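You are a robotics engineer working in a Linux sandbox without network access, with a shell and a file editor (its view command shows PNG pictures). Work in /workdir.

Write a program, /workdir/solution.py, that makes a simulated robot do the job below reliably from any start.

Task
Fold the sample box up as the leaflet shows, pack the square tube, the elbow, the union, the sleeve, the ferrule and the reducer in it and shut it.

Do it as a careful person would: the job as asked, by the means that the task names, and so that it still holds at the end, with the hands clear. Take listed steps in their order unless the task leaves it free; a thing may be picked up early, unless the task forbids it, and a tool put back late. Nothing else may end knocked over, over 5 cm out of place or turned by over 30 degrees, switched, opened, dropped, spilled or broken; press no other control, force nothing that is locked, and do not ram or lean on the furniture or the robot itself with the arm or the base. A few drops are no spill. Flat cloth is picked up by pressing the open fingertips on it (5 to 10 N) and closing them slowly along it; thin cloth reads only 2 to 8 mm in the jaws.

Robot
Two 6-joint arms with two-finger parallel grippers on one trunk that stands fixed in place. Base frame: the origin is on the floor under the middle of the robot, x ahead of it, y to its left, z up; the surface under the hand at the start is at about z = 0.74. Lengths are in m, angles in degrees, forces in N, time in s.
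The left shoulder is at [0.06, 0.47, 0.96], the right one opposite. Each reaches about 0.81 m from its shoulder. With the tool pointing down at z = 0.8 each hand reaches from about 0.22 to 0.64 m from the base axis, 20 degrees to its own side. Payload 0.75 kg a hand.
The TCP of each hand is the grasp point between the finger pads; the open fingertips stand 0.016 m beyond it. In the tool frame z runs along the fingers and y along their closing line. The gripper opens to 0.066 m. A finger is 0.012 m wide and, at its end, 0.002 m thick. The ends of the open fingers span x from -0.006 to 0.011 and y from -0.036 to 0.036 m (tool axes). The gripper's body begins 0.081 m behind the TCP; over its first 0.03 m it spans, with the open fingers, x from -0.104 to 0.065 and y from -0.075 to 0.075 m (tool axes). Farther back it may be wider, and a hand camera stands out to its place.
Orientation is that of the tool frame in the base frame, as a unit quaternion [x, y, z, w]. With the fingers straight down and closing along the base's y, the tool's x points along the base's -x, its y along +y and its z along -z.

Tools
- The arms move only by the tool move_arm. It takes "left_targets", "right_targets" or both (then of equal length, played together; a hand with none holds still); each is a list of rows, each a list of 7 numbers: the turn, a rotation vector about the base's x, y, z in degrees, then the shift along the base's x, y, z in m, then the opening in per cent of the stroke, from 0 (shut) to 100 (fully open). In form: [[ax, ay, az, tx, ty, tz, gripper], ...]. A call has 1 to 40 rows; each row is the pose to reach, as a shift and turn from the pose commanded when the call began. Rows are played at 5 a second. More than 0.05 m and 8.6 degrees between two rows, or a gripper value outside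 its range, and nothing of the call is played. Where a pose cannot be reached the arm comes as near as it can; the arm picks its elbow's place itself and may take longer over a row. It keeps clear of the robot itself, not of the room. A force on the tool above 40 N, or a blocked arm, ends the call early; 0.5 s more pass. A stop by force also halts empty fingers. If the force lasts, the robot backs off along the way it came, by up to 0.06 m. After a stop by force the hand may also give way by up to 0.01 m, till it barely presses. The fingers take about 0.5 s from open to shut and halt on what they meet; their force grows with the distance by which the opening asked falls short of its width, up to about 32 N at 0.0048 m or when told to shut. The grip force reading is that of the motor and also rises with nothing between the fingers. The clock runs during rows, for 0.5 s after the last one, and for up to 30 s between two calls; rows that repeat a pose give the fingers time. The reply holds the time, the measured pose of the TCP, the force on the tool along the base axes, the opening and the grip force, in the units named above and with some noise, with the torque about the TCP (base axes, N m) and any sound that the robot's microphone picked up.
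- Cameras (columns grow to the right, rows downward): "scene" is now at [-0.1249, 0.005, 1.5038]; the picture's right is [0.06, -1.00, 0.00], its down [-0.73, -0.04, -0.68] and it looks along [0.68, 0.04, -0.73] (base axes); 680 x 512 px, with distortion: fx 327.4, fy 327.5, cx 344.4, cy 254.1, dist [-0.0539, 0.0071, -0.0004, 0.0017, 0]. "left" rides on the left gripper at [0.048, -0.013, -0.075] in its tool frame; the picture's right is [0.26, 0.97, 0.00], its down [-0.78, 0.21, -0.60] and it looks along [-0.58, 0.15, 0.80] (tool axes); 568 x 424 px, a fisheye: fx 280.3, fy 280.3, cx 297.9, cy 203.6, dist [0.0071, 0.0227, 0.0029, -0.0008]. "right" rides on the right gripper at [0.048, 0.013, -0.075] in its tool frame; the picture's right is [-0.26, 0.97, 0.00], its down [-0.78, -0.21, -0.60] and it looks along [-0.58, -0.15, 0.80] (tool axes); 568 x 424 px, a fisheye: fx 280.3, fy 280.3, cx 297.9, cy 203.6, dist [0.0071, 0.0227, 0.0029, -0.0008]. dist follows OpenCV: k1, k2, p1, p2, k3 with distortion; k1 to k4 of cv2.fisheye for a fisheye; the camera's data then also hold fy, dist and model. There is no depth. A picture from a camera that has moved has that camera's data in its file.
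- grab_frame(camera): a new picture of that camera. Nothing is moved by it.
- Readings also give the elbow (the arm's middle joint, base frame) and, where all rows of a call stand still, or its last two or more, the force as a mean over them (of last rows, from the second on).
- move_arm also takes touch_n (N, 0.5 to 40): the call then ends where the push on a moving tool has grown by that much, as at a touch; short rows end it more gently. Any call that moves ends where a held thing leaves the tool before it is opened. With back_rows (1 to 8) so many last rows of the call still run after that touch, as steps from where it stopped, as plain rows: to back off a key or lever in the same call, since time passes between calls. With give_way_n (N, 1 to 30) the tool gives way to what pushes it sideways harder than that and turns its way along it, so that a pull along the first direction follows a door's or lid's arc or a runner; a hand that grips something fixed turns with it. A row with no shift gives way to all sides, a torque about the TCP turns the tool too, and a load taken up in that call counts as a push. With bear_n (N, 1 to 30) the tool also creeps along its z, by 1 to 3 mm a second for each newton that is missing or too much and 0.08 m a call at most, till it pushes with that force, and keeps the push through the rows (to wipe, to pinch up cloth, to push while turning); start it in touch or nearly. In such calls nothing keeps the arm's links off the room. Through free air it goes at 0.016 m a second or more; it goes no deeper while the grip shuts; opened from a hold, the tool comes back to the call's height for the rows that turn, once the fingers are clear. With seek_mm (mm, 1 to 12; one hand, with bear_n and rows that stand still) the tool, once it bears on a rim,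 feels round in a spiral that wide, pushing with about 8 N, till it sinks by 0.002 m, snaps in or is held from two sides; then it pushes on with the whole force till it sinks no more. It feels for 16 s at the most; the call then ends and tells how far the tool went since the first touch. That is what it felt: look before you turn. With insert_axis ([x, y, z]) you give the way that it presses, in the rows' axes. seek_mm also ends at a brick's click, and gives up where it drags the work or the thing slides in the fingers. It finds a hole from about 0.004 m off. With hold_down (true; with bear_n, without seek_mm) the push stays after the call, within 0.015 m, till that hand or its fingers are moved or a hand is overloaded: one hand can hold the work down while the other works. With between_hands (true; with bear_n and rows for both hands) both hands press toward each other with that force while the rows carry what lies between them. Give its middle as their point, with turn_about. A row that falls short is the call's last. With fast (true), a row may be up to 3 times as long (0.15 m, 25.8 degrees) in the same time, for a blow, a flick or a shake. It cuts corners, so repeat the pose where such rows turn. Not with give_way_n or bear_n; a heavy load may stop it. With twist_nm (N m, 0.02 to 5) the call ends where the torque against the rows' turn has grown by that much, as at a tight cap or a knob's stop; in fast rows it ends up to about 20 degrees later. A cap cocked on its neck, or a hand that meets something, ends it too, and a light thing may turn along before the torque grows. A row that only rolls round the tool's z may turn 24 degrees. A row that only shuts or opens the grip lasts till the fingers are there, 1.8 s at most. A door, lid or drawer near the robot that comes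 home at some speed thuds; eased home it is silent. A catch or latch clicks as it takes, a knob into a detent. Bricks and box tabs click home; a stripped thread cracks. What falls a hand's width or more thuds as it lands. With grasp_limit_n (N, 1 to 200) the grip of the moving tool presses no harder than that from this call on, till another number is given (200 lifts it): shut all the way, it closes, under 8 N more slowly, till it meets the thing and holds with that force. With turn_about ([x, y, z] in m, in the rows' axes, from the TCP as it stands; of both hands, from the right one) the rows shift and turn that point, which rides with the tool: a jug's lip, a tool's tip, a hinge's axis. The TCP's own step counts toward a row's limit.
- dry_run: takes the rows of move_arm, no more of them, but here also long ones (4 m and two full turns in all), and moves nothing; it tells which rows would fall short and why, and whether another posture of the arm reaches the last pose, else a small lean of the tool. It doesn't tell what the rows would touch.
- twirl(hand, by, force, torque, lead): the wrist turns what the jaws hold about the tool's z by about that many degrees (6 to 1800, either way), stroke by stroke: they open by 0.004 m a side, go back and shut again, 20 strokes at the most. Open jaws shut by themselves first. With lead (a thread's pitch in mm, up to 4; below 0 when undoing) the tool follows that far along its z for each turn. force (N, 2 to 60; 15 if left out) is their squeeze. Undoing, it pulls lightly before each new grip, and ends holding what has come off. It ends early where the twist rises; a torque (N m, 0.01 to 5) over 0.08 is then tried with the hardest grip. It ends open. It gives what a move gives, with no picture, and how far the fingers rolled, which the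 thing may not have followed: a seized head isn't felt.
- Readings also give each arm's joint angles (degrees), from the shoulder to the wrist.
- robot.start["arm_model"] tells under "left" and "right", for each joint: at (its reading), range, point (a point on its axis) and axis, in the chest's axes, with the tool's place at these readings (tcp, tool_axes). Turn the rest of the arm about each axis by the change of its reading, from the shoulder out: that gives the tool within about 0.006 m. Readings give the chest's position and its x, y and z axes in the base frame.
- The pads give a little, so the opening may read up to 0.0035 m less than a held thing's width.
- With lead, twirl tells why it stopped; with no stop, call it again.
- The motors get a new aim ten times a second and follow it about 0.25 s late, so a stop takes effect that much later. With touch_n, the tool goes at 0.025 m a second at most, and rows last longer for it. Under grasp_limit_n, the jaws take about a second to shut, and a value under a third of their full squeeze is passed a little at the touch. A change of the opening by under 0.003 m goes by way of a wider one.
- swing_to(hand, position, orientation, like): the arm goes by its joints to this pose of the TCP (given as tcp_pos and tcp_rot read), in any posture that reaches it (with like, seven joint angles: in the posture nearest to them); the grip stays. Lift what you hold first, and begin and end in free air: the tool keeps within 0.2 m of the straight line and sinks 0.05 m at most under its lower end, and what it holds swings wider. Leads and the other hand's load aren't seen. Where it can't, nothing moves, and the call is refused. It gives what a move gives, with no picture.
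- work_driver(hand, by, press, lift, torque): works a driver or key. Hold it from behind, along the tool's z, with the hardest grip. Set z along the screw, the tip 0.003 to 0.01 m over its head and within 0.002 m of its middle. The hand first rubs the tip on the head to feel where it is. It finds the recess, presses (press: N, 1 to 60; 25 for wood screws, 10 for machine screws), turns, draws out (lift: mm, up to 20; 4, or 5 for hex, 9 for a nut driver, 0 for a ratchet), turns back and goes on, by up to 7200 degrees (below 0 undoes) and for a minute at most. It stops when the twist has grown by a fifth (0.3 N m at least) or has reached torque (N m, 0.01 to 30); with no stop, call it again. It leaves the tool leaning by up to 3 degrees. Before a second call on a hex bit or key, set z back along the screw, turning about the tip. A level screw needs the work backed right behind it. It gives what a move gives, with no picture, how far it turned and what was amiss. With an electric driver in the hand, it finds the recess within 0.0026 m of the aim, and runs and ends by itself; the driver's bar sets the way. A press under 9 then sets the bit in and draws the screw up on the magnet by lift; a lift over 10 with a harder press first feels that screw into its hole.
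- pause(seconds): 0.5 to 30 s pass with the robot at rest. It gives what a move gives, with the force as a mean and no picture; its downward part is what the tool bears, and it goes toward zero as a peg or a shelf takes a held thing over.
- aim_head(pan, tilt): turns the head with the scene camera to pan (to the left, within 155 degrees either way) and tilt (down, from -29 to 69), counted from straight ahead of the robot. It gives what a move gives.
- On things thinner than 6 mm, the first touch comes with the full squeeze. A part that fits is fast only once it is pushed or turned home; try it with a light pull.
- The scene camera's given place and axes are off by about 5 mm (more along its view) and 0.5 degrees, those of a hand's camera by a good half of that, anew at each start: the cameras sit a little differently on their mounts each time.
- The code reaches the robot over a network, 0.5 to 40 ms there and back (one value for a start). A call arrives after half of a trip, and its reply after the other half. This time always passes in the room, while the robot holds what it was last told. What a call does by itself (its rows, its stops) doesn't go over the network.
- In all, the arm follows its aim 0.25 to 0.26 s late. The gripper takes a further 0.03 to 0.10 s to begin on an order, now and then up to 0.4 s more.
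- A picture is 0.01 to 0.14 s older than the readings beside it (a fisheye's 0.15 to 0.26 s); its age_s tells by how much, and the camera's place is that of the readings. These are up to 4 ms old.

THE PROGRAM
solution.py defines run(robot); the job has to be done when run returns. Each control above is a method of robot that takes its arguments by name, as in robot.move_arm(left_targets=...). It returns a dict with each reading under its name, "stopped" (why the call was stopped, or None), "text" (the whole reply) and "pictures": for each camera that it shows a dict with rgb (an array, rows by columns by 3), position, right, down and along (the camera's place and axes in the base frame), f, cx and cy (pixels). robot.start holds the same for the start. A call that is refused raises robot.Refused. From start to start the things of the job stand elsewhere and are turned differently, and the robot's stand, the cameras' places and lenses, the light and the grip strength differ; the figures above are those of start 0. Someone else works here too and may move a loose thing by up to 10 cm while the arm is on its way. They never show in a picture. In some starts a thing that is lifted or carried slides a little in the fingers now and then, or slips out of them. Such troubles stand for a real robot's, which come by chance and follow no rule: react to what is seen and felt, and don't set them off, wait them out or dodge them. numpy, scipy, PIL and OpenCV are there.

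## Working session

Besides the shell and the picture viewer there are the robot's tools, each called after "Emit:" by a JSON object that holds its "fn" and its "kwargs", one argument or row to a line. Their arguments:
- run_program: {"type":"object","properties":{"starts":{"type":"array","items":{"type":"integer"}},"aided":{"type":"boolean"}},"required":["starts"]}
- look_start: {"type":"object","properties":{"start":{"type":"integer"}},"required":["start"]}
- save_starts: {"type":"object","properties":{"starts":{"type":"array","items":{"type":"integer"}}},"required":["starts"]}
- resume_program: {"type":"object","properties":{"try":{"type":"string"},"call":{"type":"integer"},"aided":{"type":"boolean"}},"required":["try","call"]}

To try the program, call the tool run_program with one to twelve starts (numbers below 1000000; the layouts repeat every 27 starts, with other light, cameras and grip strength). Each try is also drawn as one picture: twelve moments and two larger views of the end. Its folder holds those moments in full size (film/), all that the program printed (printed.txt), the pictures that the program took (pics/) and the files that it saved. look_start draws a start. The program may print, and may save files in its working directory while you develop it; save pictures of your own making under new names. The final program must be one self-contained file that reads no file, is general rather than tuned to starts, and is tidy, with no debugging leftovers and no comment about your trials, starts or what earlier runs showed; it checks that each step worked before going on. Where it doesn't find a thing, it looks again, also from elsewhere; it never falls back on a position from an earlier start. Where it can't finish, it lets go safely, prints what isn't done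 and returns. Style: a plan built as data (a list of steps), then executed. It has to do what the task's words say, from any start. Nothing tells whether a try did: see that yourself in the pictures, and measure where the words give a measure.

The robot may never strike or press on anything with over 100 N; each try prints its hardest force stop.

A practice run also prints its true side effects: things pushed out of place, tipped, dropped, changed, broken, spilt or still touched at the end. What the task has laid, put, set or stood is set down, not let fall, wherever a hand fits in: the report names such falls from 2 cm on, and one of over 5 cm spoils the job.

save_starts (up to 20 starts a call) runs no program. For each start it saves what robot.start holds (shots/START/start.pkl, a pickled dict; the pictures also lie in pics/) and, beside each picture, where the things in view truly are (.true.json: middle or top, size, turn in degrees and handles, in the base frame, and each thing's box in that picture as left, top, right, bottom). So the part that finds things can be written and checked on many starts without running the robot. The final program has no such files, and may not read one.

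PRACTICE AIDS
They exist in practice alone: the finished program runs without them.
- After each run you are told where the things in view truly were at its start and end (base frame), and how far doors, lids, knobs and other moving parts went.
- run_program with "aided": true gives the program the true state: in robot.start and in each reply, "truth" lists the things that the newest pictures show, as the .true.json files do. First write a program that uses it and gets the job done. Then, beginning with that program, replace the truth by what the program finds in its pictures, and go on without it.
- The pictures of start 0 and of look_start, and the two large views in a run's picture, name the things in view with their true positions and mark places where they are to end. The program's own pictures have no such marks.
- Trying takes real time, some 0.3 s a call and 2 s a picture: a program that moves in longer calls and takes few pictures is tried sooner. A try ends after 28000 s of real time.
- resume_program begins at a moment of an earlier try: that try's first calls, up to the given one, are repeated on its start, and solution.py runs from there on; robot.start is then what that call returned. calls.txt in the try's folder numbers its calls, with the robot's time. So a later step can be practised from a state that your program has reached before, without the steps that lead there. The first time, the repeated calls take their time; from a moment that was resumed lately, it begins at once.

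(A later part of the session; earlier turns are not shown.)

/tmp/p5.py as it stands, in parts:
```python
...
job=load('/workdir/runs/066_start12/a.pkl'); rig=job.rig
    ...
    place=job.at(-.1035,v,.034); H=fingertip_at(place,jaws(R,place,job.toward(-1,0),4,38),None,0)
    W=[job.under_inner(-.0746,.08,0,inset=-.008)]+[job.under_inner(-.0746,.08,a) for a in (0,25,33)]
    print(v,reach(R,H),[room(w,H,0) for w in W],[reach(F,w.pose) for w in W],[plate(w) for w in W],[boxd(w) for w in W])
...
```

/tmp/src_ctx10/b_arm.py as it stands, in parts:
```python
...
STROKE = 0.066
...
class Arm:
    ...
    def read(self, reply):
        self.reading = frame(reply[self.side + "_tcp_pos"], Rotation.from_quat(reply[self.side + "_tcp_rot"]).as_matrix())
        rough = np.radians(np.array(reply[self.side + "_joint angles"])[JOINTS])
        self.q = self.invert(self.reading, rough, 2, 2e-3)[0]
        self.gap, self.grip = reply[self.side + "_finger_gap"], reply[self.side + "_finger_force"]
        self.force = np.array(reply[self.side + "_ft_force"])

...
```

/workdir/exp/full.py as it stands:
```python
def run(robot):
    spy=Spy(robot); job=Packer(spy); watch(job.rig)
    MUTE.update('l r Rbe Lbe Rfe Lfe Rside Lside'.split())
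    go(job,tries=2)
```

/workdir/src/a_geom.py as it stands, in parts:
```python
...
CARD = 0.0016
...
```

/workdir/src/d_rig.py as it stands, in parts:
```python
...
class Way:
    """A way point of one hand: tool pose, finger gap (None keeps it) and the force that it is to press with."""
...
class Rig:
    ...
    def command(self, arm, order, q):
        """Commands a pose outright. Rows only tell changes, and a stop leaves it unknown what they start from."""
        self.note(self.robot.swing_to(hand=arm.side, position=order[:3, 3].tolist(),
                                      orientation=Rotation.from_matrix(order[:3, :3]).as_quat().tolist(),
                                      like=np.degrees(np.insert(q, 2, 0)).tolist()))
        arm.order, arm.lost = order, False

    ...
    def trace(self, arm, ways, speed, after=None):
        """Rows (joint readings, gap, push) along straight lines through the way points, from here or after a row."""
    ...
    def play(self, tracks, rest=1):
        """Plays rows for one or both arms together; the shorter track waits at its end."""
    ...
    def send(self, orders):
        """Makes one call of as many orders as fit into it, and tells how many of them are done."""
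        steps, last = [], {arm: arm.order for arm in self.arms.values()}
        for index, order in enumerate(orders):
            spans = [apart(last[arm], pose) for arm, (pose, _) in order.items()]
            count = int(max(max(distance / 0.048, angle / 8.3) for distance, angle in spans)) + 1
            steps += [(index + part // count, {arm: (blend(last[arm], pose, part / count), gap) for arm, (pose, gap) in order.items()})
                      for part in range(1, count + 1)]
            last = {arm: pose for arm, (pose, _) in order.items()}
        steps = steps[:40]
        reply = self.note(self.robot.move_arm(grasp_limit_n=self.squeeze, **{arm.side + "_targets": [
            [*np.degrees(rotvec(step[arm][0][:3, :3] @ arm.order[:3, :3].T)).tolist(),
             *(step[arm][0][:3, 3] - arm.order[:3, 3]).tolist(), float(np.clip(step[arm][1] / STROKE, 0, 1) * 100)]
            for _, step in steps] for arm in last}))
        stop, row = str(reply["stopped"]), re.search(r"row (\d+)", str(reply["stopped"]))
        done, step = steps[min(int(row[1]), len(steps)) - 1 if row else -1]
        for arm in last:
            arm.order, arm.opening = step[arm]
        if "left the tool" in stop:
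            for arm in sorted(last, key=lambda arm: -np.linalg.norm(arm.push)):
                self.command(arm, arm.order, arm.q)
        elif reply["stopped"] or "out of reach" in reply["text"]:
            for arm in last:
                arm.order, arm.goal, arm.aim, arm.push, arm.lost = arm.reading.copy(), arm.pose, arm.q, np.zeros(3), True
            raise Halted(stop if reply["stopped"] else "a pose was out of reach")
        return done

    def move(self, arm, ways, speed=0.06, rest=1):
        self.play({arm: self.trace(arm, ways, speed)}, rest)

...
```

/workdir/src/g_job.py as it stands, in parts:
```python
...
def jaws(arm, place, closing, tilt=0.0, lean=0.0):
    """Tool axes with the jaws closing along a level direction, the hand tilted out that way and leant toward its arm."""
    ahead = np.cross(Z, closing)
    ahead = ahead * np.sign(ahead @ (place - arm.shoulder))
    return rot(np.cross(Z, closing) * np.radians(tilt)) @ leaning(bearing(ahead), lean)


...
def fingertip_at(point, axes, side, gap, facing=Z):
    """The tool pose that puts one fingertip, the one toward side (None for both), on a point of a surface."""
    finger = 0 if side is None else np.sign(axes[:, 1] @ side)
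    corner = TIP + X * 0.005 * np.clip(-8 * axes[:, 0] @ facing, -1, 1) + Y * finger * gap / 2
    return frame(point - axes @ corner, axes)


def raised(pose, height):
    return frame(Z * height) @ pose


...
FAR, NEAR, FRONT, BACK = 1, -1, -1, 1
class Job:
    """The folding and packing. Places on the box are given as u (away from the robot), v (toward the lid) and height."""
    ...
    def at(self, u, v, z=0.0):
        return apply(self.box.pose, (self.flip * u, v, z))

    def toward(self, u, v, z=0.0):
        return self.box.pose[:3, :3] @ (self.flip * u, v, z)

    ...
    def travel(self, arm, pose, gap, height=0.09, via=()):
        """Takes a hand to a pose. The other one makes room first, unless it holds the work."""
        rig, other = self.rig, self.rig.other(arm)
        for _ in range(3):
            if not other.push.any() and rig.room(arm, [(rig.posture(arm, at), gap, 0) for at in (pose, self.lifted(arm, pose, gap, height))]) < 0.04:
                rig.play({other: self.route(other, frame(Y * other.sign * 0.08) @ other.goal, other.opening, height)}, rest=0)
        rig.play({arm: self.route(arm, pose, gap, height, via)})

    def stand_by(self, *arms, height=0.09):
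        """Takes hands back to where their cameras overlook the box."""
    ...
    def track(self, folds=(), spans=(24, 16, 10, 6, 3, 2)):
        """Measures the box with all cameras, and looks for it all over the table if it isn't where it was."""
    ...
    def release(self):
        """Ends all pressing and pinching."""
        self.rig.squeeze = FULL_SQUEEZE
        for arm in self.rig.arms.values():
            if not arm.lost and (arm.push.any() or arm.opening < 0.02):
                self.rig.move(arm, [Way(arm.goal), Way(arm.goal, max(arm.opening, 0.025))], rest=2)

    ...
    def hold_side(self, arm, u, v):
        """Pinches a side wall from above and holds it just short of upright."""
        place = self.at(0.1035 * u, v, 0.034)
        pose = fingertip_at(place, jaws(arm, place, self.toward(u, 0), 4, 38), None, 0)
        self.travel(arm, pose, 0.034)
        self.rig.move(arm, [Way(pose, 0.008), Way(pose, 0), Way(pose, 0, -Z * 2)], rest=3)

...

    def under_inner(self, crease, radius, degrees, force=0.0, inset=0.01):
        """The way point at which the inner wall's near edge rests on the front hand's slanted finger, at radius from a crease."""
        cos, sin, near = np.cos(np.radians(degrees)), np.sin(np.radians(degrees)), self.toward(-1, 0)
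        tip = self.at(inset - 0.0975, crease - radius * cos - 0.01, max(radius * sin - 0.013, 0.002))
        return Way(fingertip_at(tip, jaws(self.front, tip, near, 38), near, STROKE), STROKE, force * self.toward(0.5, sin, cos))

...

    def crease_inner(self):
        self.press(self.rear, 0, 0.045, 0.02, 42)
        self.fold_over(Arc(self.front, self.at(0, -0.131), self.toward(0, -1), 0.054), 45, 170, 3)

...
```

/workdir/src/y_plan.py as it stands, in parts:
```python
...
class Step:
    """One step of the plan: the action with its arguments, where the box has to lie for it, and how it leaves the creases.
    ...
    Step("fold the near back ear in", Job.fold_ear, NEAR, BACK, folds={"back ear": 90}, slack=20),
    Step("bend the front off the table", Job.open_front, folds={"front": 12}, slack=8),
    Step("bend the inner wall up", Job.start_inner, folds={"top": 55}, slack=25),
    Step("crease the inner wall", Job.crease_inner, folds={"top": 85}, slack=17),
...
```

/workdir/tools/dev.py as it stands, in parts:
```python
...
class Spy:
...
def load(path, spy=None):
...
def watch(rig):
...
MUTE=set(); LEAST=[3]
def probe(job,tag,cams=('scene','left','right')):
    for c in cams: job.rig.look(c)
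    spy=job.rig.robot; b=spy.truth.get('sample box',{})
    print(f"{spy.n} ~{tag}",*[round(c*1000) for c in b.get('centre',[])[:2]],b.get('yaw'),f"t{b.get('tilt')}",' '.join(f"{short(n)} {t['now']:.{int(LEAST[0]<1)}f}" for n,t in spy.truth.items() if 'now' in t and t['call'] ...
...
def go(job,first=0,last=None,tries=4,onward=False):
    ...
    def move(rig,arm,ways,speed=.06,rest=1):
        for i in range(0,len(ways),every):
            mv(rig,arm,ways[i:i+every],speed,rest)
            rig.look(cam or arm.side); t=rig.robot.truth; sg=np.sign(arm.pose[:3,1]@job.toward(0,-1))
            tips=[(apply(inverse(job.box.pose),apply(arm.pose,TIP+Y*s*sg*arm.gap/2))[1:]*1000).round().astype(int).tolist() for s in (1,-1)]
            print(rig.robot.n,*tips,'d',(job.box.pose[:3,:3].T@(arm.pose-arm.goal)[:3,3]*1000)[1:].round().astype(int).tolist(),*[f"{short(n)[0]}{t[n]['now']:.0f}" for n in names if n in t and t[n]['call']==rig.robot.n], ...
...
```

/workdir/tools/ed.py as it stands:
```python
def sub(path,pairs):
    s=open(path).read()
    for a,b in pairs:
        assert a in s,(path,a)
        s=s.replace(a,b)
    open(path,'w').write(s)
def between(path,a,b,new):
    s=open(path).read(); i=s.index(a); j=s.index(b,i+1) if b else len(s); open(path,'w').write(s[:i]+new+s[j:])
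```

Emit:
{"fn": "run_program", "kwargs": {
  "starts": [12,0,10],
  "aided": true
}}

```text
start 12: the program ran to its end; ended at 421 s after 254 calls; force stops 0; side effects: none; picture: runs/079_start12/film.png
truly, at the start (base frame, m): sample box middle [0.409, 0.037, 0.741], turned -180.0 degrees; square tube middle [0.642, 0.426, 0.75], turned 44.0 degrees; sample box inside top [0.409, 0.036, 0.742], turned -180.0 degrees; elbow middle [0.422, 0.386, 0.752], turned -74.0 degrees; union middle [0.674, 0.343, 0.755], turned -92.0 degrees; sleeve middle [0.631, -0.371, 0.75], turned 3.0 degrees; ferrule middle [0.408, -0.326, 0.751], turned -142.0 degrees; reducer middle [0.309, -0.344, 0.755], turned -159.0 degrees; sample box inner wall middle [0.408, 0.198, 0.741], turned to -0.0 degrees (shut 90.0, open 0.0); sample box wall top middle [0.408, 0.169, 0.741], turned to -0.0 degrees (shut 90.0, open 0.0); sample box front wall middle [0.408, 0.139, 0.741], turned to -0.0 degrees (shut 90.0, open 0.0); sample box right lid wing middle [0.292, -0.167, 0.741], turned to 0.0 degrees (shut 90.0, open 0.0); sample box right front ear middle [0.281, 0.138, 0.741], turned to -0.0 degrees (shut 90.0, open 0.0); sample box right back ear middle [0.282, -0.064, 0.741], turned to 0.0 degrees (shut 90.0, open 0.0); sample box lid middle [0.41, -0.162, 0.741], turned to 0.0 degrees (shut 90.0, open 0.0); sample box back wall middle [0.41, -0.064, 0.741], turned to -0.0 degrees (shut 90.0, open 0.0)
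truly, at the end (base frame, m): sample box middle [0.411, 0.019, 0.741], turned -179.0 degrees; square tube middle [0.642, 0.426, 0.75], turned 44.0 degrees; sample box inside top [0.411, 0.018, 0.742], turned -179.0 degrees; elbow middle [0.422, 0.386, 0.752], turned -74.0 degrees; union middle [0.674, 0.343, 0.755], turned -92.0 degrees; sleeve middle [0.631, -0.371, 0.75], turned 3.0 degrees; ferrule middle [0.446, -0.397, 0.751], turned -171.0 degrees; reducer middle [0.347, -0.417, 0.755], turned 170.0 degrees; sample box inner wall middle [0.408, 0.179, 0.748], turned to -0.5 degrees (shut 90.0, open 0.0); sample box right front ear middle [0.335, 0.09, 0.771], turned to 89.9 degrees (shut 90.0, open 0.0); sample box wall top middle [0.409, 0.15, 0.746], turned to 0.6 degrees (shut 90.0, open 0.0); sample box lid middle [0.413, -0.181, 0.741], turned to 0.3 degrees (shut 90.0, open 0.0); sample box right lid wing middle [0.295, -0.186, 0.741], turned to 0.2 degrees (shut 90.0, open 0.0); sample box front wall middle [0.409, 0.12, 0.743], turned to 4.8 degrees (shut 90.0, open 0.0); sample box right back ear middle [0.336, -0.054, 0.771], turned to 90.6 degrees (shut 90.0, open 0.0); sample box lid flap middle [0.415, -0.275, 0.741], turned to 0.1 degrees (shut 90.0, open 0.0)
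truly, parts that move: sample box inner wall turns from 90 (shut) to 0 (open) degrees: -0 at the start, -0.5 to 3.4 on the way, -0.5 at the end; sample box wall top turns from 90 (shut) to 0 (open) degrees: -0 at the start, -0.2 to 4.5 on the way, 0.6 at the end; sample box front wall turns from 90 (shut) to 0 (open) degrees: -0 at the start, -0.3 to 26 on the way, 4.8 at the end; sample box right lid wing turns from 90 (shut) to 0 (open) degrees: 0 at the start, 0 to 0.2 on the way, 0.2 at the end; sample box right front ear turns from 90 (shut) to 0 (open) degrees: -0 at the start, -57.4 to 171.4 on the way, 89.9 at the end; sample box right back ear turns from 90 (shut) to 0 (open) degrees: 0 at the start, -57.4 to 172 on the way, 90.6 at the end; sample box lid turns from 90 (shut) to 0 (open) degrees: 0 at the start, -0.2 to 0.3 on the way, 0.3 at the end; sample box back wall turns from 90 (shut) to 0 (open) degrees: -0 at the start, -0.7 to 0.5 on the way, -0.3 at the end
0 27 
1 29 <29 squ 0.84 e8 elb 1.21 e3 uni 1.07 e7 sle 1.12 e5 fer 1.16 e3 red 1.42 e3>
2 47 (31 red 1.25 d3 e1) gap 40.7 gap 40.7 (38 red 1.47 d2 e1) (40 fer 0.99 d3 e1) gap 24.0 gap 24.0 (47 fer 1.06 d4 e3)
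3 82 [53 0.88] -25 + [82 0.93 moved 11 6 Lside 85 Lfe -32 Lbe -32]
4 123 [88 0.91 Lfe -31/-25] [94 0.90 Lfe -30/-23] -25 + [123 0.93 Rside 84 Rfe -27/-27 Rbe -29/-30]
5 140 [129 0.88] [140 0.90 Lfe 92]
6 150 [150 0.88 Rfe 91/90]
7 160 [160 0.88 Lbe 92]
8 170 [170 0.87 Rbe 89/91]
177 ~tipped 414 23 180.0 t4 
182 ~under 415 20 179.0 t0 front 7
186 ~bent 415 19 179.0 t0 inner 3 top 4 front 26
9 192 [192 0.89 front 8/8]
197 ~under 414 21 180.0 t0 front 8
203 ~pinned 419 19 179.0 t0 
207 ~45 419 19 179.0 t0 
211 ~75 419 19 179.0 t0 
215 ~112 419 19 179.0 t0 
10 221 [221 0.89 top -4/1]
bend the inner wall up: the fold is not as it should be
230 ~under 414 20 180.0 t0 front 5
236 ~pinned 417 18 180.0 t0 
240 ~45 417 17 180.0 t0 
244 ~75 417 17 180.0 t0 
248 ~112 417 17 180.0 t0 
10 254 [225 0.88 top -3/1] [254 0.88 top 0/1]
bend the inner wall up: the fold is not as it should be
NOT DONE bend the inner wall up

start 0: the program ran to its end; ended at 497 s after 306 calls; force stops 0; side effects: none; picture: runs/079_start0/film.png
truly, at the start (base frame, m): sample box middle [0.427, -0.007, 0.741], turned 45.0 degrees; square tube middle [0.364, 0.471, 0.75], turned 99.0 degrees; sample box inside top [0.426, -0.006, 0.742], turned 45.0 degrees; elbow middle [0.533, 0.265, 0.752], turned -130.0 degrees; union middle [0.372, 0.302, 0.755], turned 70.0 degrees; sleeve middle [0.295, -0.196, 0.75], turned 131.0 degrees; ferrule middle [0.484, -0.36, 0.751], turned -45.0 degrees; reducer middle [0.404, -0.33, 0.755], turned 157.0 degrees; sample box right back ear middle [0.446, 0.155, 0.741], turned to 0.0 degrees (shut 90.0, open 0.0); sample box right lid wing middle [0.367, 0.221, 0.741], turned to 0.0 degrees (shut 90.0, open 0.0); sample box back wall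 middle [0.355, 0.065, 0.741], turned to -0.0 degrees (shut 90.0, open 0.0); sample box lid middle [0.286, 0.134, 0.741], turned to -0.0 degrees (shut 90.0, open 0.0); sample box right side middle [0.518, 0.083, 0.741], turned to -0.0 degrees (shut 90.0, open 0.0); sample box left side middle [0.336, -0.098, 0.741], turned to 0.0 degrees (shut 90.0, open 0.0); sample box lid flap middle [0.219, 0.201, 0.741], turned to 0.0 degrees (shut 90.0, open 0.0); sample box left front ear middle [0.408, -0.169, 0.741], turned to -0.0 degrees (shut 90.0, open 0.0)
truly, at the end (base frame, m): sample box middle [0.406, -0.011, 0.741], turned -1.0 degrees; square tube middle [0.364, 0.471, 0.75], turned 99.0 degrees; sample box inside top [0.406, -0.01, 0.742], turned -1.0 degrees; elbow middle [0.593, 0.397, 0.752], turned -106.0 degrees; union middle [0.39, 0.359, 0.755], turned -179.0 degrees; sleeve middle [0.309, -0.428, 0.75], turned 86.0 degrees; ferrule middle [0.484, -0.36, 0.751], turned -45.0 degrees; reducer middle [0.369, -0.348, 0.755], turned 172.0 degrees; sample box inner wall middle [0.405, -0.17, 0.751], turned to 0.6 degrees (shut 90.0, open 0.0); sample box left front ear middle [0.331, -0.083, 0.771], turned to 89.6 degrees (shut 90.0, open 0.0); sample box wall top middle [0.405, -0.142, 0.747], turned to 0.5 degrees (shut 90.0, open 0.0); sample box lid middle [0.408, 0.189, 0.741], turned to 0.1 degrees (shut 90.0, open 0.0); sample box front wall middle [0.405, -0.113, 0.744], turned to 6.2 degrees (shut 90.0, open 0.0); sample box left lid wing middle [0.29, 0.194, 0.741], turned to 0.3 degrees (shut 90.0, open 0.0); sample box left back ear middle [0.332, 0.062, 0.771], turned to 90.5 degrees (shut 90.0, open 0.0); sample box lid flap middle [0.409,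 0.283, 0.741], turned to 0.4 degrees (shut 90.0, open 0.0)
truly, parts that move: sample box right back ear turns from 90 (shut) to 0 (open) degrees: 0 at the start, -38.8 to 168.7 on the way, 91.8 at the end; sample box right lid wing turns from 90 (shut) to 0 (open) degrees: 0 at the start, 0 to 0.4 on the way, 0.4 at the end; sample box back wall turns from 90 (shut) to 0 (open) degrees: -0 at the start, -1.3 to 0.5 on the way, -0.7 at the end; sample box lid turns from 90 (shut) to 0 (open) degrees: -0 at the start, -0.2 to 0.2 on the way, 0.1 at the end; sample box right side turns from 90 (shut) to 0 (open) degrees: -0 at the start, -0 to 154.4 on the way, 80.2 at the end; sample box left side turns from 90 (shut) to 0 (open) degrees: 0 at the start, 0 to 159.6 on the way, 83.7 at the end; sample box lid flap turns from 90 (shut) to 0 (open) degrees: 0 at the start, 0 to 0.5 on the way, 0.4 at the end; sample box left front ear turns from 90 (shut) to 0 (open) degrees: -0 at the start, -58.5 to 172 on the way, 89.6 at the end
0 27 
1 29 <29 squ 0.76 e6 elb 1.01 e13 uni 1.11 e7 sle 1.06 e4 fer 1.08 e4 red 1.54 e6>
2 65 (31 red 1.45 d2 e4) gap 40.8 gap 40.8 (38 red 1.53 d2 e5) (40 uni 1.55 d1 e6) gap 33.8 gap 33.4 (47 uni 1.38 d13 e9 tilt63) (49 elb 1.50 d4 e10) gap 22.2 gap 22.2 (56 elb 1.46 d0 e8) (58 sle 1.15 d2 e5) gap 31.9 gap 31.9 (65 sle 1.28 d2 e2)
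3 133 [71 0.88] [77 0.86] [83 0.86] [89 0.86] [95 0.88] -25 -25 + [133 0.92 moved 13 6 Rside 83 Rfe -25 Rbe -25]
4 174 [139 0.89 Rfe -21/-20] [145 0.89] -25 + [174 0.93 Lside 83 Lfe -28/-27 Lbe -30/-30]
5 191 [180 0.88] [191 0.91 Rfe 91]
6 201 [201 0.90 Lfe 89/91]
  [205 move_arm] stopped in row 21 (left hand): the held thing left the tool
7 206 
fold the far back ear in: it found no way there; nothing moved
7 212 [212 0.88 Rbe 93]
8 222 [222 0.88 Lbe 91/91]
229 ~tipped 405 -21 0.0 t4 
234 ~under 409 -16 1.0 t0 front 13 top 4
238 ~bent 409 -15 1.0 t0 front 35 top 4 inner 3
9 244 [244 0.90 front 14/14]
249 ~under 411 -15 1.0 t0 front 14
255 ~pinned 414 -11 1.0 t1 
259 ~45 414 -10 1.0 t1 
263 ~75 414 -10 1.0 t1 
267 ~112 414 -10 1.0 t1 
10 273 [273 0.90 top 0/1]
bend the inner wall up: the fold is not as it should be
282 ~under 410 -12 0.0 t0 front 6
288 ~pinned 409 -10 0.0 t0 
292 ~45 409 -10 0.0 t0 
296 ~75 409 -9 0.0 t0 
300 ~112 409 -9 0.0 t0 
10 306 [277 0.89 top 6/1] [306 0.90 top 3/0]
bend the inner wall up: the fold is not as it should be
NOT DONE bend the inner wall up

start 10: the program ran to its end; ended at 498 s after 305 calls; force stops 0; side effects: none; picture: runs/079_start10/film.png
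truly, at the start (base frame, m): sample box middle [0.416, -0.04, 0.741], turned 28.0 degrees; square tube middle [0.338, 0.325, 0.75], turned -141.0 degrees; sample box inside top [0.415, -0.039, 0.742], turned 28.0 degrees; elbow middle [0.563, 0.3, 0.752], turned -120.0 degrees; union middle [0.638, -0.095, 0.755], turned 57.0 degrees; sleeve middle [0.312, -0.533, 0.75], turned -92.0 degrees; ferrule middle [0.474, -0.352, 0.751], turned 138.0 degrees; reducer middle [0.349, -0.43, 0.755], turned 151.0 degrees; sample box back wall middle [0.368, 0.049, 0.741], turned to -0.0 degrees (shut 90.0, open 0.0); sample box lid middle [0.321, 0.135, 0.741], turned to -0.0 degrees (shut 90.0, open 0.0); sample box right lid wing middle [0.423, 0.195, 0.741], turned to 0.0 degrees (shut 90.0, open 0.0); sample box left lid wing middle [0.215, 0.082, 0.741], turned to 0.0 degrees (shut 90.0, open 0.0); sample box right back ear middle [0.48, 0.109, 0.741], turned to 0.0 degrees (shut 90.0, open 0.0); sample box left back ear middle [0.255, -0.012, 0.741], turned to 0.0 degrees (shut 90.0, open 0.0); sample box lid flap middle [0.276, 0.218, 0.741], turned to 0.0 degrees (shut 90.0, open 0.0); sample box right side middle [0.529, 0.021, 0.741], turned to -0.0 degrees (shut 90.0, open 0.0)
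truly, at the end (base frame, m): sample box middle [0.397, -0.028, 0.741], turned -2.0 degrees; square tube middle [0.346, 0.357, 0.75], turned 179.0 degrees; sample box inside top [0.397, -0.027, 0.742], turned -2.0 degrees; elbow middle [0.571, 0.399, 0.752], turned -106.0 degrees; union middle [0.578, -0.384, 0.755], turned -1.0 degrees; sleeve middle [0.312, -0.533, 0.75], turned -92.0 degrees; ferrule middle [0.479, -0.363, 0.751], turned 123.0 degrees; reducer middle [0.349, -0.43, 0.755], turned 151.0 degrees; sample box inner wall middle [0.391, -0.188, 0.748], turned to -0.5 degrees (shut 90.0, open 0.0); sample box left front ear middle [0.32, -0.097, 0.771], turned to 89.9 degrees (shut 90.0, open 0.0); sample box wall top middle [0.392, -0.159, 0.746], turned to 0.5 degrees (shut 90.0, open 0.0); sample box lid middle [0.405, 0.171, 0.741], turned to 0.1 degrees (shut 90.0, open 0.0); sample box left lid wing middle [0.287, 0.18, 0.741], turned to 0.3 degrees (shut 90.0, open 0.0); sample box front wall middle [0.393, -0.13, 0.743], turned to 4.8 degrees (shut 90.0, open 0.0); sample box left back ear middle [0.325, 0.047, 0.771], turned to 90.1 degrees (shut 90.0, open 0.0); sample box lid flap middle [0.409, 0.265, 0.741], turned to 0.3 degrees (shut 90.0, open 0.0)
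truly, parts that move: sample box back wall turns from 90 (shut) to 0 (open) degrees: -0 at the start, -0.8 to 0.3 on the way, -0.6 at the end; sample box lid turns from 90 (shut) to 0 (open) degrees: -0 at the start, -0.2 to 0.1 on the way, 0.1 at the end; sample box right lid wing turns from 90 (shut) to 0 (open) degrees: 0 at the start, 0 to 0.3 on the way, 0.3 at the end; sample box left lid wing turns from 90 (shut) to 0 (open) degrees: 0 at the start, 0 to 0.3 on the way, 0.3 at the end; sample box right back ear turns from 90 (shut) to 0 (open) degrees: 0 at the start, -36.7 to 172 on the way, 92.6 at the end; sample box left back ear turns from 90 (shut) to 0 (open) degrees: 0 at the start, -59.7 to 171.3 on the way, 90.1 at the end; sample box lid flap turns from 90 (shut) to 0 (open) degrees: 0 at the start, 0 to 0.3 on the way, 0.3 at the end; sample box right side turns from 90 (shut) to 0 (open) degrees: -0 at the start, -0 to 153.8 on the way, 80.1 at the end
0 27 
1 29 <29 squ 0.83 e4 elb 1.03 e10 uni 1.10 e9 sle 1.12 e11 fer 1.15 e9 red 1.61 e9>
2 65 (31 fer 1.24 d2 e8) gap 24.3 gap 24.3 (38 fer 1.32 d1 e7) (40 squ 0.77 d1 e4) gap 19.1 gap 19.1 (47 squ 0.99 d2 e4) (49 elb 1.44 d3 e7) gap 22.5 gap 22.5 (56 elb 1.49 d1 e8) (58 uni 1.21 d1 e9) gap 33.8 gap 33.8 (65 uni 1.12 d2 e10)
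3 133 [71 0.81] [77 0.82 moved 7 5] [83 0.84] [89 0.84] -16 -16 -16 + [133 0.91 moved 11 7 Rside 82 Rfe -22 Rbe -22]
4 174 [139 0.87 Rfe -22/-18] [145 0.85] -25 + [174 0.90 Lside 83 Lfe -28/-28 Lbe -30/-31]
5 191 [180 0.86 Rbe -19/-18] [191 0.89 Rfe 93]
6 201 [201 0.86 Lfe 89/90]
7 211 [211 0.88 Rbe 93]
8 221 [221 0.87 Lbe 91/90]
228 ~tipped 404 -31 -1.0 t4 
233 ~under 404 -28 -1.0 t0 front 8
237 ~bent 405 -27 0.0 t0 inner 4 top 5 front 28
9 243 [243 0.89 front 10/10]
248 ~under 404 -29 -1.0 t0 front 10
254 ~pinned 408 -27 0.0 t1 
258 ~45 408 -26 0.0 t1 
262 ~75 408 -26 0.0 t1 
266 ~112 408 -26 0.0 t1 
10 272 [272 0.87 top 2/1]
bend the inner wall up: the fold is not as it should be
281 ~under 401 -28 -1.0 t0 front 5
287 ~pinned 405 -27 -1.0 t0 
291 ~45 405 -26 -1.0 t0 
295 ~75 404 -26 -1.0 t0 
299 ~112 404 -26 -1.0 t0 
10 305 [276 0.87 top 1/1] [305 0.88 top -1/0]
bend the inner wall up: the fold is not as it should be
NOT DONE bend the inner wall up
```

```bash
cd /workdir; cat > /tmp/e1.py <<'EOF'
exec(open('/workdir/tools/ed.py').read())
between('/workdir/src/g_job.py','    def under_inner(self','    def crease_inner(self):','''    def under_inner(self, crease, radius, degrees, force=0.0):
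        """The way point at which the inner wall's near edge rests on the front hand's slanted finger, at radius from a crease."""
        cos, sin, near = np.cos(np.radians(degrees)), np.sin(np.radians(degrees)), self.toward(-1, 0)
        tip = self.at(-0.084, crease - radius * cos - 0.01, max(radius * sin - 0.012, 0.002))
        return Way(fingertip_at(tip, jaws(self.front, tip, near, 50), near, STROKE), STROKE, force * self.toward(0.4, sin, cos))

    def open_front(self):
        """Tips the box so that a finger gets under its front, and bends that up far enough to stay off the table."""
        rig, front, rear, clear = self.rig, self.front, self.rear, self.under_inner(-0.2, 0, 0)
        self.hold_side(rear, NEAR, 0.03)
        hold = rear.goal
        self.travel(front, clear.pose, STROKE)
        rig.move(rear, [Way(raised(hold, 0.02))], rest=2)
        rig.move(front, [self.under_inner(-0.0746, 0.08, 0)], 0.04)
        rig.move(rear, [Way(hold, 0, -Z * 4)])
        rig.move(front, [self.under_inner(-0.0746, 0.08, a, 1) for a in (15, 28, 41)], 0.04, rest=2)
        self.probe("bent")
        rig.move(front, [self.under_inner(-0.0746, 0.08, a) for a in (25, 0)] + [clear])
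        self.release()
        self.stand_by(front, rear)
        self.track({"front": 14})

    def start_inner(self):
        """Bends the inner wall up with the front wall held flat. Pushed close to its two creases, it gives at the outer one."""
        rig, front, rear = self.rig, self.front, self.rear
        if self.box.angles["front"] < 10:
            self.open_front()
        clear, place = self.under_inner(-0.2, 0, 0), self.at(-0.003, -0.106, CARD / 2)
        pin = fingertip_at(place, jaws(rear, place, self.toward(1, 0), 0, 45), None, 0)
        self.travel(front, clear.pose, STROKE)
        rig.move(front, [self.under_inner(-0.1288, 0.026, 0)], 0.04)
        self.travel(rear, raised(pin, 0.014), 0)
        self.probe("under")
        rig.play({rear: rig.trace(rear, [Way(raised(pin, 0.007)), Way(pin, 0, self.toward(-1.5, 0, -9)), Way(pin, 0, self.toward(-1.5, 0, -14))], 0.02),
                  front: rig.trace(front, [self.under_inner(-0.1288, 0.026, 0, force) for force in (0, 0, 1, 2, 3)], 0.02)})
        self.probe("pinned")
        for part in ((35, 45), (60, 75), (90, 102, 112)):
            rig.move(front, [self.under_inner(-0.1288, 0.026, a, 3) for a in part], 0.035, rest=2)
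            self.probe(f"{part[-1]}")
        rig.move(front, [self.under_inner(-0.1288, 0.026, a) for a in (90, 60, 30)] + [clear])
        self.release()
        self.stand_by(front, rear)

''')
sub('/workdir/src/y_plan.py',[('''    Step("bend the front off the table", Job.open_front, folds={"front": 12}, slack=8),
''',''),('folds={"top": 55}','folds={"top": 55, "front": 6}')])
EOF
python3 /tmp/e1.py; sed -i 's/job.under_inner(-.0746,.08,0,inset=-.008)/job.under_inner(-.2,0,0)/; s/(0,25,33)/(0,25,41)/' /tmp/p5.py; python3 /tmp/p5.py
cat > exp/r.py <<'EOF'
def run(robot):
    spy=Spy(robot); job=load('/workdir/runs/079_start12/s8_170.pkl',spy); watch(job.rig)
    job.track(); job.probe('start')
    MUTE.update('Rbe Lbe Rfe Lfe Rside Lside'.split())
    go(job,9,12,tries=1)
EOF
python3 tools/build.py exp/r.py; sed -n 168,173p runs/079_start12/calls.txt
```

```text
0 429 [92, 59, 42, 23] [274, 315, 320, 329] [23, 23, 23, 23] [63, 52, 64, 56]
0.03 404 [118, 79, 64, 47] [274, 315, 320, 329] [23, 23, 23, 23] [63, 52, 64, 56]
0.055 384 [141, 100, 86, 70] [274, 315, 320, 329] [23, 23, 23, 23] [63, 52, 64, 56]
567 [49, 49, 48, 35, 26] [52, 52, 57, 47, 39] [array([ 68.,  31., 129., -93.,  45.,  62.]), array([ 70.,  32., 121., -85.,  46.,  54.])]
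168 328.9 s grab_frame
169 328.9 s grab_frame
170 329.0 s grab_frame
171 334.2 s move_arm
172 336.7 s move_arm
173 340.1 s move_arm
```

Emit:
{"fn": "resume_program", "kwargs": {
  "try": "079_start12",
  "call": 170,
  "aided": true
}}

```text
start 12: the program ran to its end; ended at 477 s after 98 calls; force stops 0; side effects: none; picture: runs/080_start12/film.png
truly, at the start (base frame, m): sample box middle [0.409, 0.037, 0.741], turned -180.0 degrees; square tube middle [0.642, 0.426, 0.75], turned 44.0 degrees; sample box inside top [0.409, 0.036, 0.742], turned -180.0 degrees; elbow middle [0.422, 0.386, 0.752], turned -74.0 degrees; union middle [0.674, 0.343, 0.755], turned -92.0 degrees; sleeve middle [0.631, -0.371, 0.75], turned 3.0 degrees; ferrule middle [0.408, -0.326, 0.751], turned -142.0 degrees; reducer middle [0.309, -0.344, 0.755], turned -159.0 degrees; sample box inner wall middle [0.408, 0.198, 0.741], turned to -0.0 degrees (shut 90.0, open 0.0); sample box wall top middle [0.408, 0.169, 0.741], turned to -0.0 degrees (shut 90.0, open 0.0); sample box front wall middle [0.408, 0.139, 0.741], turned to -0.0 degrees (shut 90.0, open 0.0); sample box right lid wing middle [0.292, -0.167, 0.741], turned to 0.0 degrees (shut 90.0, open 0.0); sample box right front ear middle [0.281, 0.138, 0.741], turned to -0.0 degrees (shut 90.0, open 0.0); sample box right back ear middle [0.282, -0.064, 0.741], turned to 0.0 degrees (shut 90.0, open 0.0); sample box lid middle [0.41, -0.162, 0.741], turned to 0.0 degrees (shut 90.0, open 0.0); sample box back wall middle [0.41, -0.064, 0.741], turned to -0.0 degrees (shut 90.0, open 0.0)
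truly, at the end (base frame, m): sample box middle [0.403, 0.001, 0.741], turned -180.0 degrees; square tube middle [0.642, 0.426, 0.75], turned 44.0 degrees; sample box inside top [0.403, 0.0, 0.742], turned -180.0 degrees; elbow middle [0.422, 0.386, 0.752], turned -74.0 degrees; union middle [0.674, 0.343, 0.755], turned -92.0 degrees; sleeve middle [0.631, -0.371, 0.75], turned 3.0 degrees; ferrule middle [0.447, -0.396, 0.751], turned -170.0 degrees; reducer middle [0.348, -0.415, 0.755], turned 171.0 degrees; sample box wall top middle [0.403, 0.074, 0.795], turned to 90.2 degrees (shut 90.0, open 0.0); sample box right front ear middle [0.331, 0.074, 0.768], turned to 89.6 degrees (shut 90.0, open 0.0); sample box lid middle [0.403, -0.198, 0.741], turned to -0.0 degrees (shut 90.0, open 0.0); sample box front wall middle [0.403, 0.076, 0.768], turned to 89.5 degrees (shut 90.0, open 0.0); sample box inner wall middle [0.403, 0.071, 0.768], turned to 89.1 degrees (shut 90.0, open 0.0); sample box right lid wing middle [0.285, -0.202, 0.741], turned to 0.2 degrees (shut 90.0, open 0.0); sample box right back ear middle [0.331, -0.071, 0.768], turned to 89.8 degrees (shut 90.0, open 0.0); sample box back wall middle [0.403, -0.1, 0.741], turned to 0.0 degrees (shut 90.0, open 0.0)
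truly, parts that move: sample box inner wall turns from 90 (shut) to 0 (open) degrees: -0 at the start, -8.7 to 107.1 on the way, 89.1 at the end; sample box wall top turns from 90 (shut) to 0 (open) degrees: -0 at the start, -0.2 to 153.2 on the way, 90.2 at the end; sample box front wall turns from 90 (shut) to 0 (open) degrees: -0 at the start, -0.3 to 90.7 on the way, 89.5 at the end; sample box right lid wing turns from 90 (shut) to 0 (open) degrees: 0 at the start, 0 to 0.3 on the way, 0.2 at the end; sample box right front ear turns from 90 (shut) to 0 (open) degrees: -0 at the start, -57.2 to 172 on the way, 89.6 at the end; sample box right back ear turns from 90 (shut) to 0 (open) degrees: 0 at the start, -60.5 to 171.6 on the way, 89.8 at the end; sample box lid turns from 90 (shut) to 0 (open) degrees: 0 at the start, -0.2 to 0.1 on the way, -0 at the end; sample box back wall turns from 90 (shut) to 0 (open) degrees: -0 at the start, -0.1 to 0.8 on the way, 0 at the end
178 ~start 414 23 -180.0 t0 Rfe 91 Rbe 90 l d[1, 0, 3] F[-2, 2, -5] g66 r d[2, 1, 2] F[4, 5, -5] g66
188 ~bent 415 20 179.0 t0 inner 4 top 5 front 35 l d[1, 0, 0] F[0, 3, -7] g66 r d[-1, -2, -2] F[1, 0, 8] g1
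200 ~under 415 21 179.0 t0 front 14 l d[0, -2, 0] F[-1, 6, 5] g66 r d[-3, 1, -1] F[-11, -13, 6] g0
204 ~pinned 413 17 178.0 t1 inner 12 top 16 l d[2, -3, 2] F[-3, -2, -8] g66 r d[-3, -2, 1] F[9, 11, 18] g0
208 ~45 413 17 178.0 t1 inner 13 top 18 l d[2, 2, -1] F[-4, 8, -9] g66 r d[-3, -2, 1] F[8, 7, 19] g0
212 ~75 414 16 179.0 t1 inner 13 top 53 l d[1, -2, 0] F[-2, 8, -5] g66 r d[-3, -2, 1] F[6, 8, 20] g0
216 ~112 414 16 179.0 t1 inner 9 top 107 l d[0, -4, 2] F[-4, 11, 8] g66 r d[-3, -2, 1] F[6, 7, 19] g0
9 222 [175 0.87 Rfe 92/91 Rbe 89/90] [194 0.89 front 14/14] [222 0.89 front 7/7 top 53/53]
10 232 [232 0.88 top 78/81]
  [260 move_arm] heard: click, click
11 268 [237 0.82 Rside 84/84 Lside 81/80 Lfe 92/90 Lbe 92/91] w8.3 w7.0 w6.6 clicks 2 [268 0.87 front 90/90 top 71/90 inner 102/89]
DONE t 476.9
```

```bash
cd /workdir; cat > /tmp/e1.py <<'EOF'
exec(open('/workdir/tools/ed.py').read())
sub('/workdir/src/g_job.py',[('''        self.probe("bent")
''',''),('''        self.probe("under")
''',''),('''        self.probe("pinned")
        for part in ((35, 45), (60, 75), (90, 102, 112)):
            rig.move(front, [self.under_inner(-0.1288, 0.026, a, 3) for a in part], 0.035, rest=2)
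            self.probe(f"{part[-1]}")
''','''        rig.move(front, [self.under_inner(-0.1288, 0.026, a, 3) for a in range(40, 116, 15)], 0.035, rest=2)
''')])
sub('/workdir/src/d_rig.py',[('''        if "left the tool" in stop:
            for arm in sorted(last, key=lambda arm: -np.linalg.norm(arm.push)):
                self.command(arm, arm.order, arm.q)
        elif reply["stopped"] or "out of reach" in reply["text"]:
''','''        if (reply["stopped"] or "out of reach" in reply["text"]) and not ("left the tool" in stop and self.take_up()):
'''),('''    def move(self, arm, ways''','''    def take_up(self):
        """Commands the poses again at which a harmless stop came, and tells whether the robot took them."""
        try:
            for arm in sorted(self.arms.values(), key=lambda arm: -np.linalg.norm(arm.push)):
                self.command(arm, arm.order, arm.q)
        except self.robot.Refused:
            return False
        return True

    def move(self, arm, ways''')])
EOF
python3 /tmp/e1.py; sed -i 's/tries=2/tries=3/' exp/full.py; python3 tools/build.py exp/full.py
```

```text
(no output)
```

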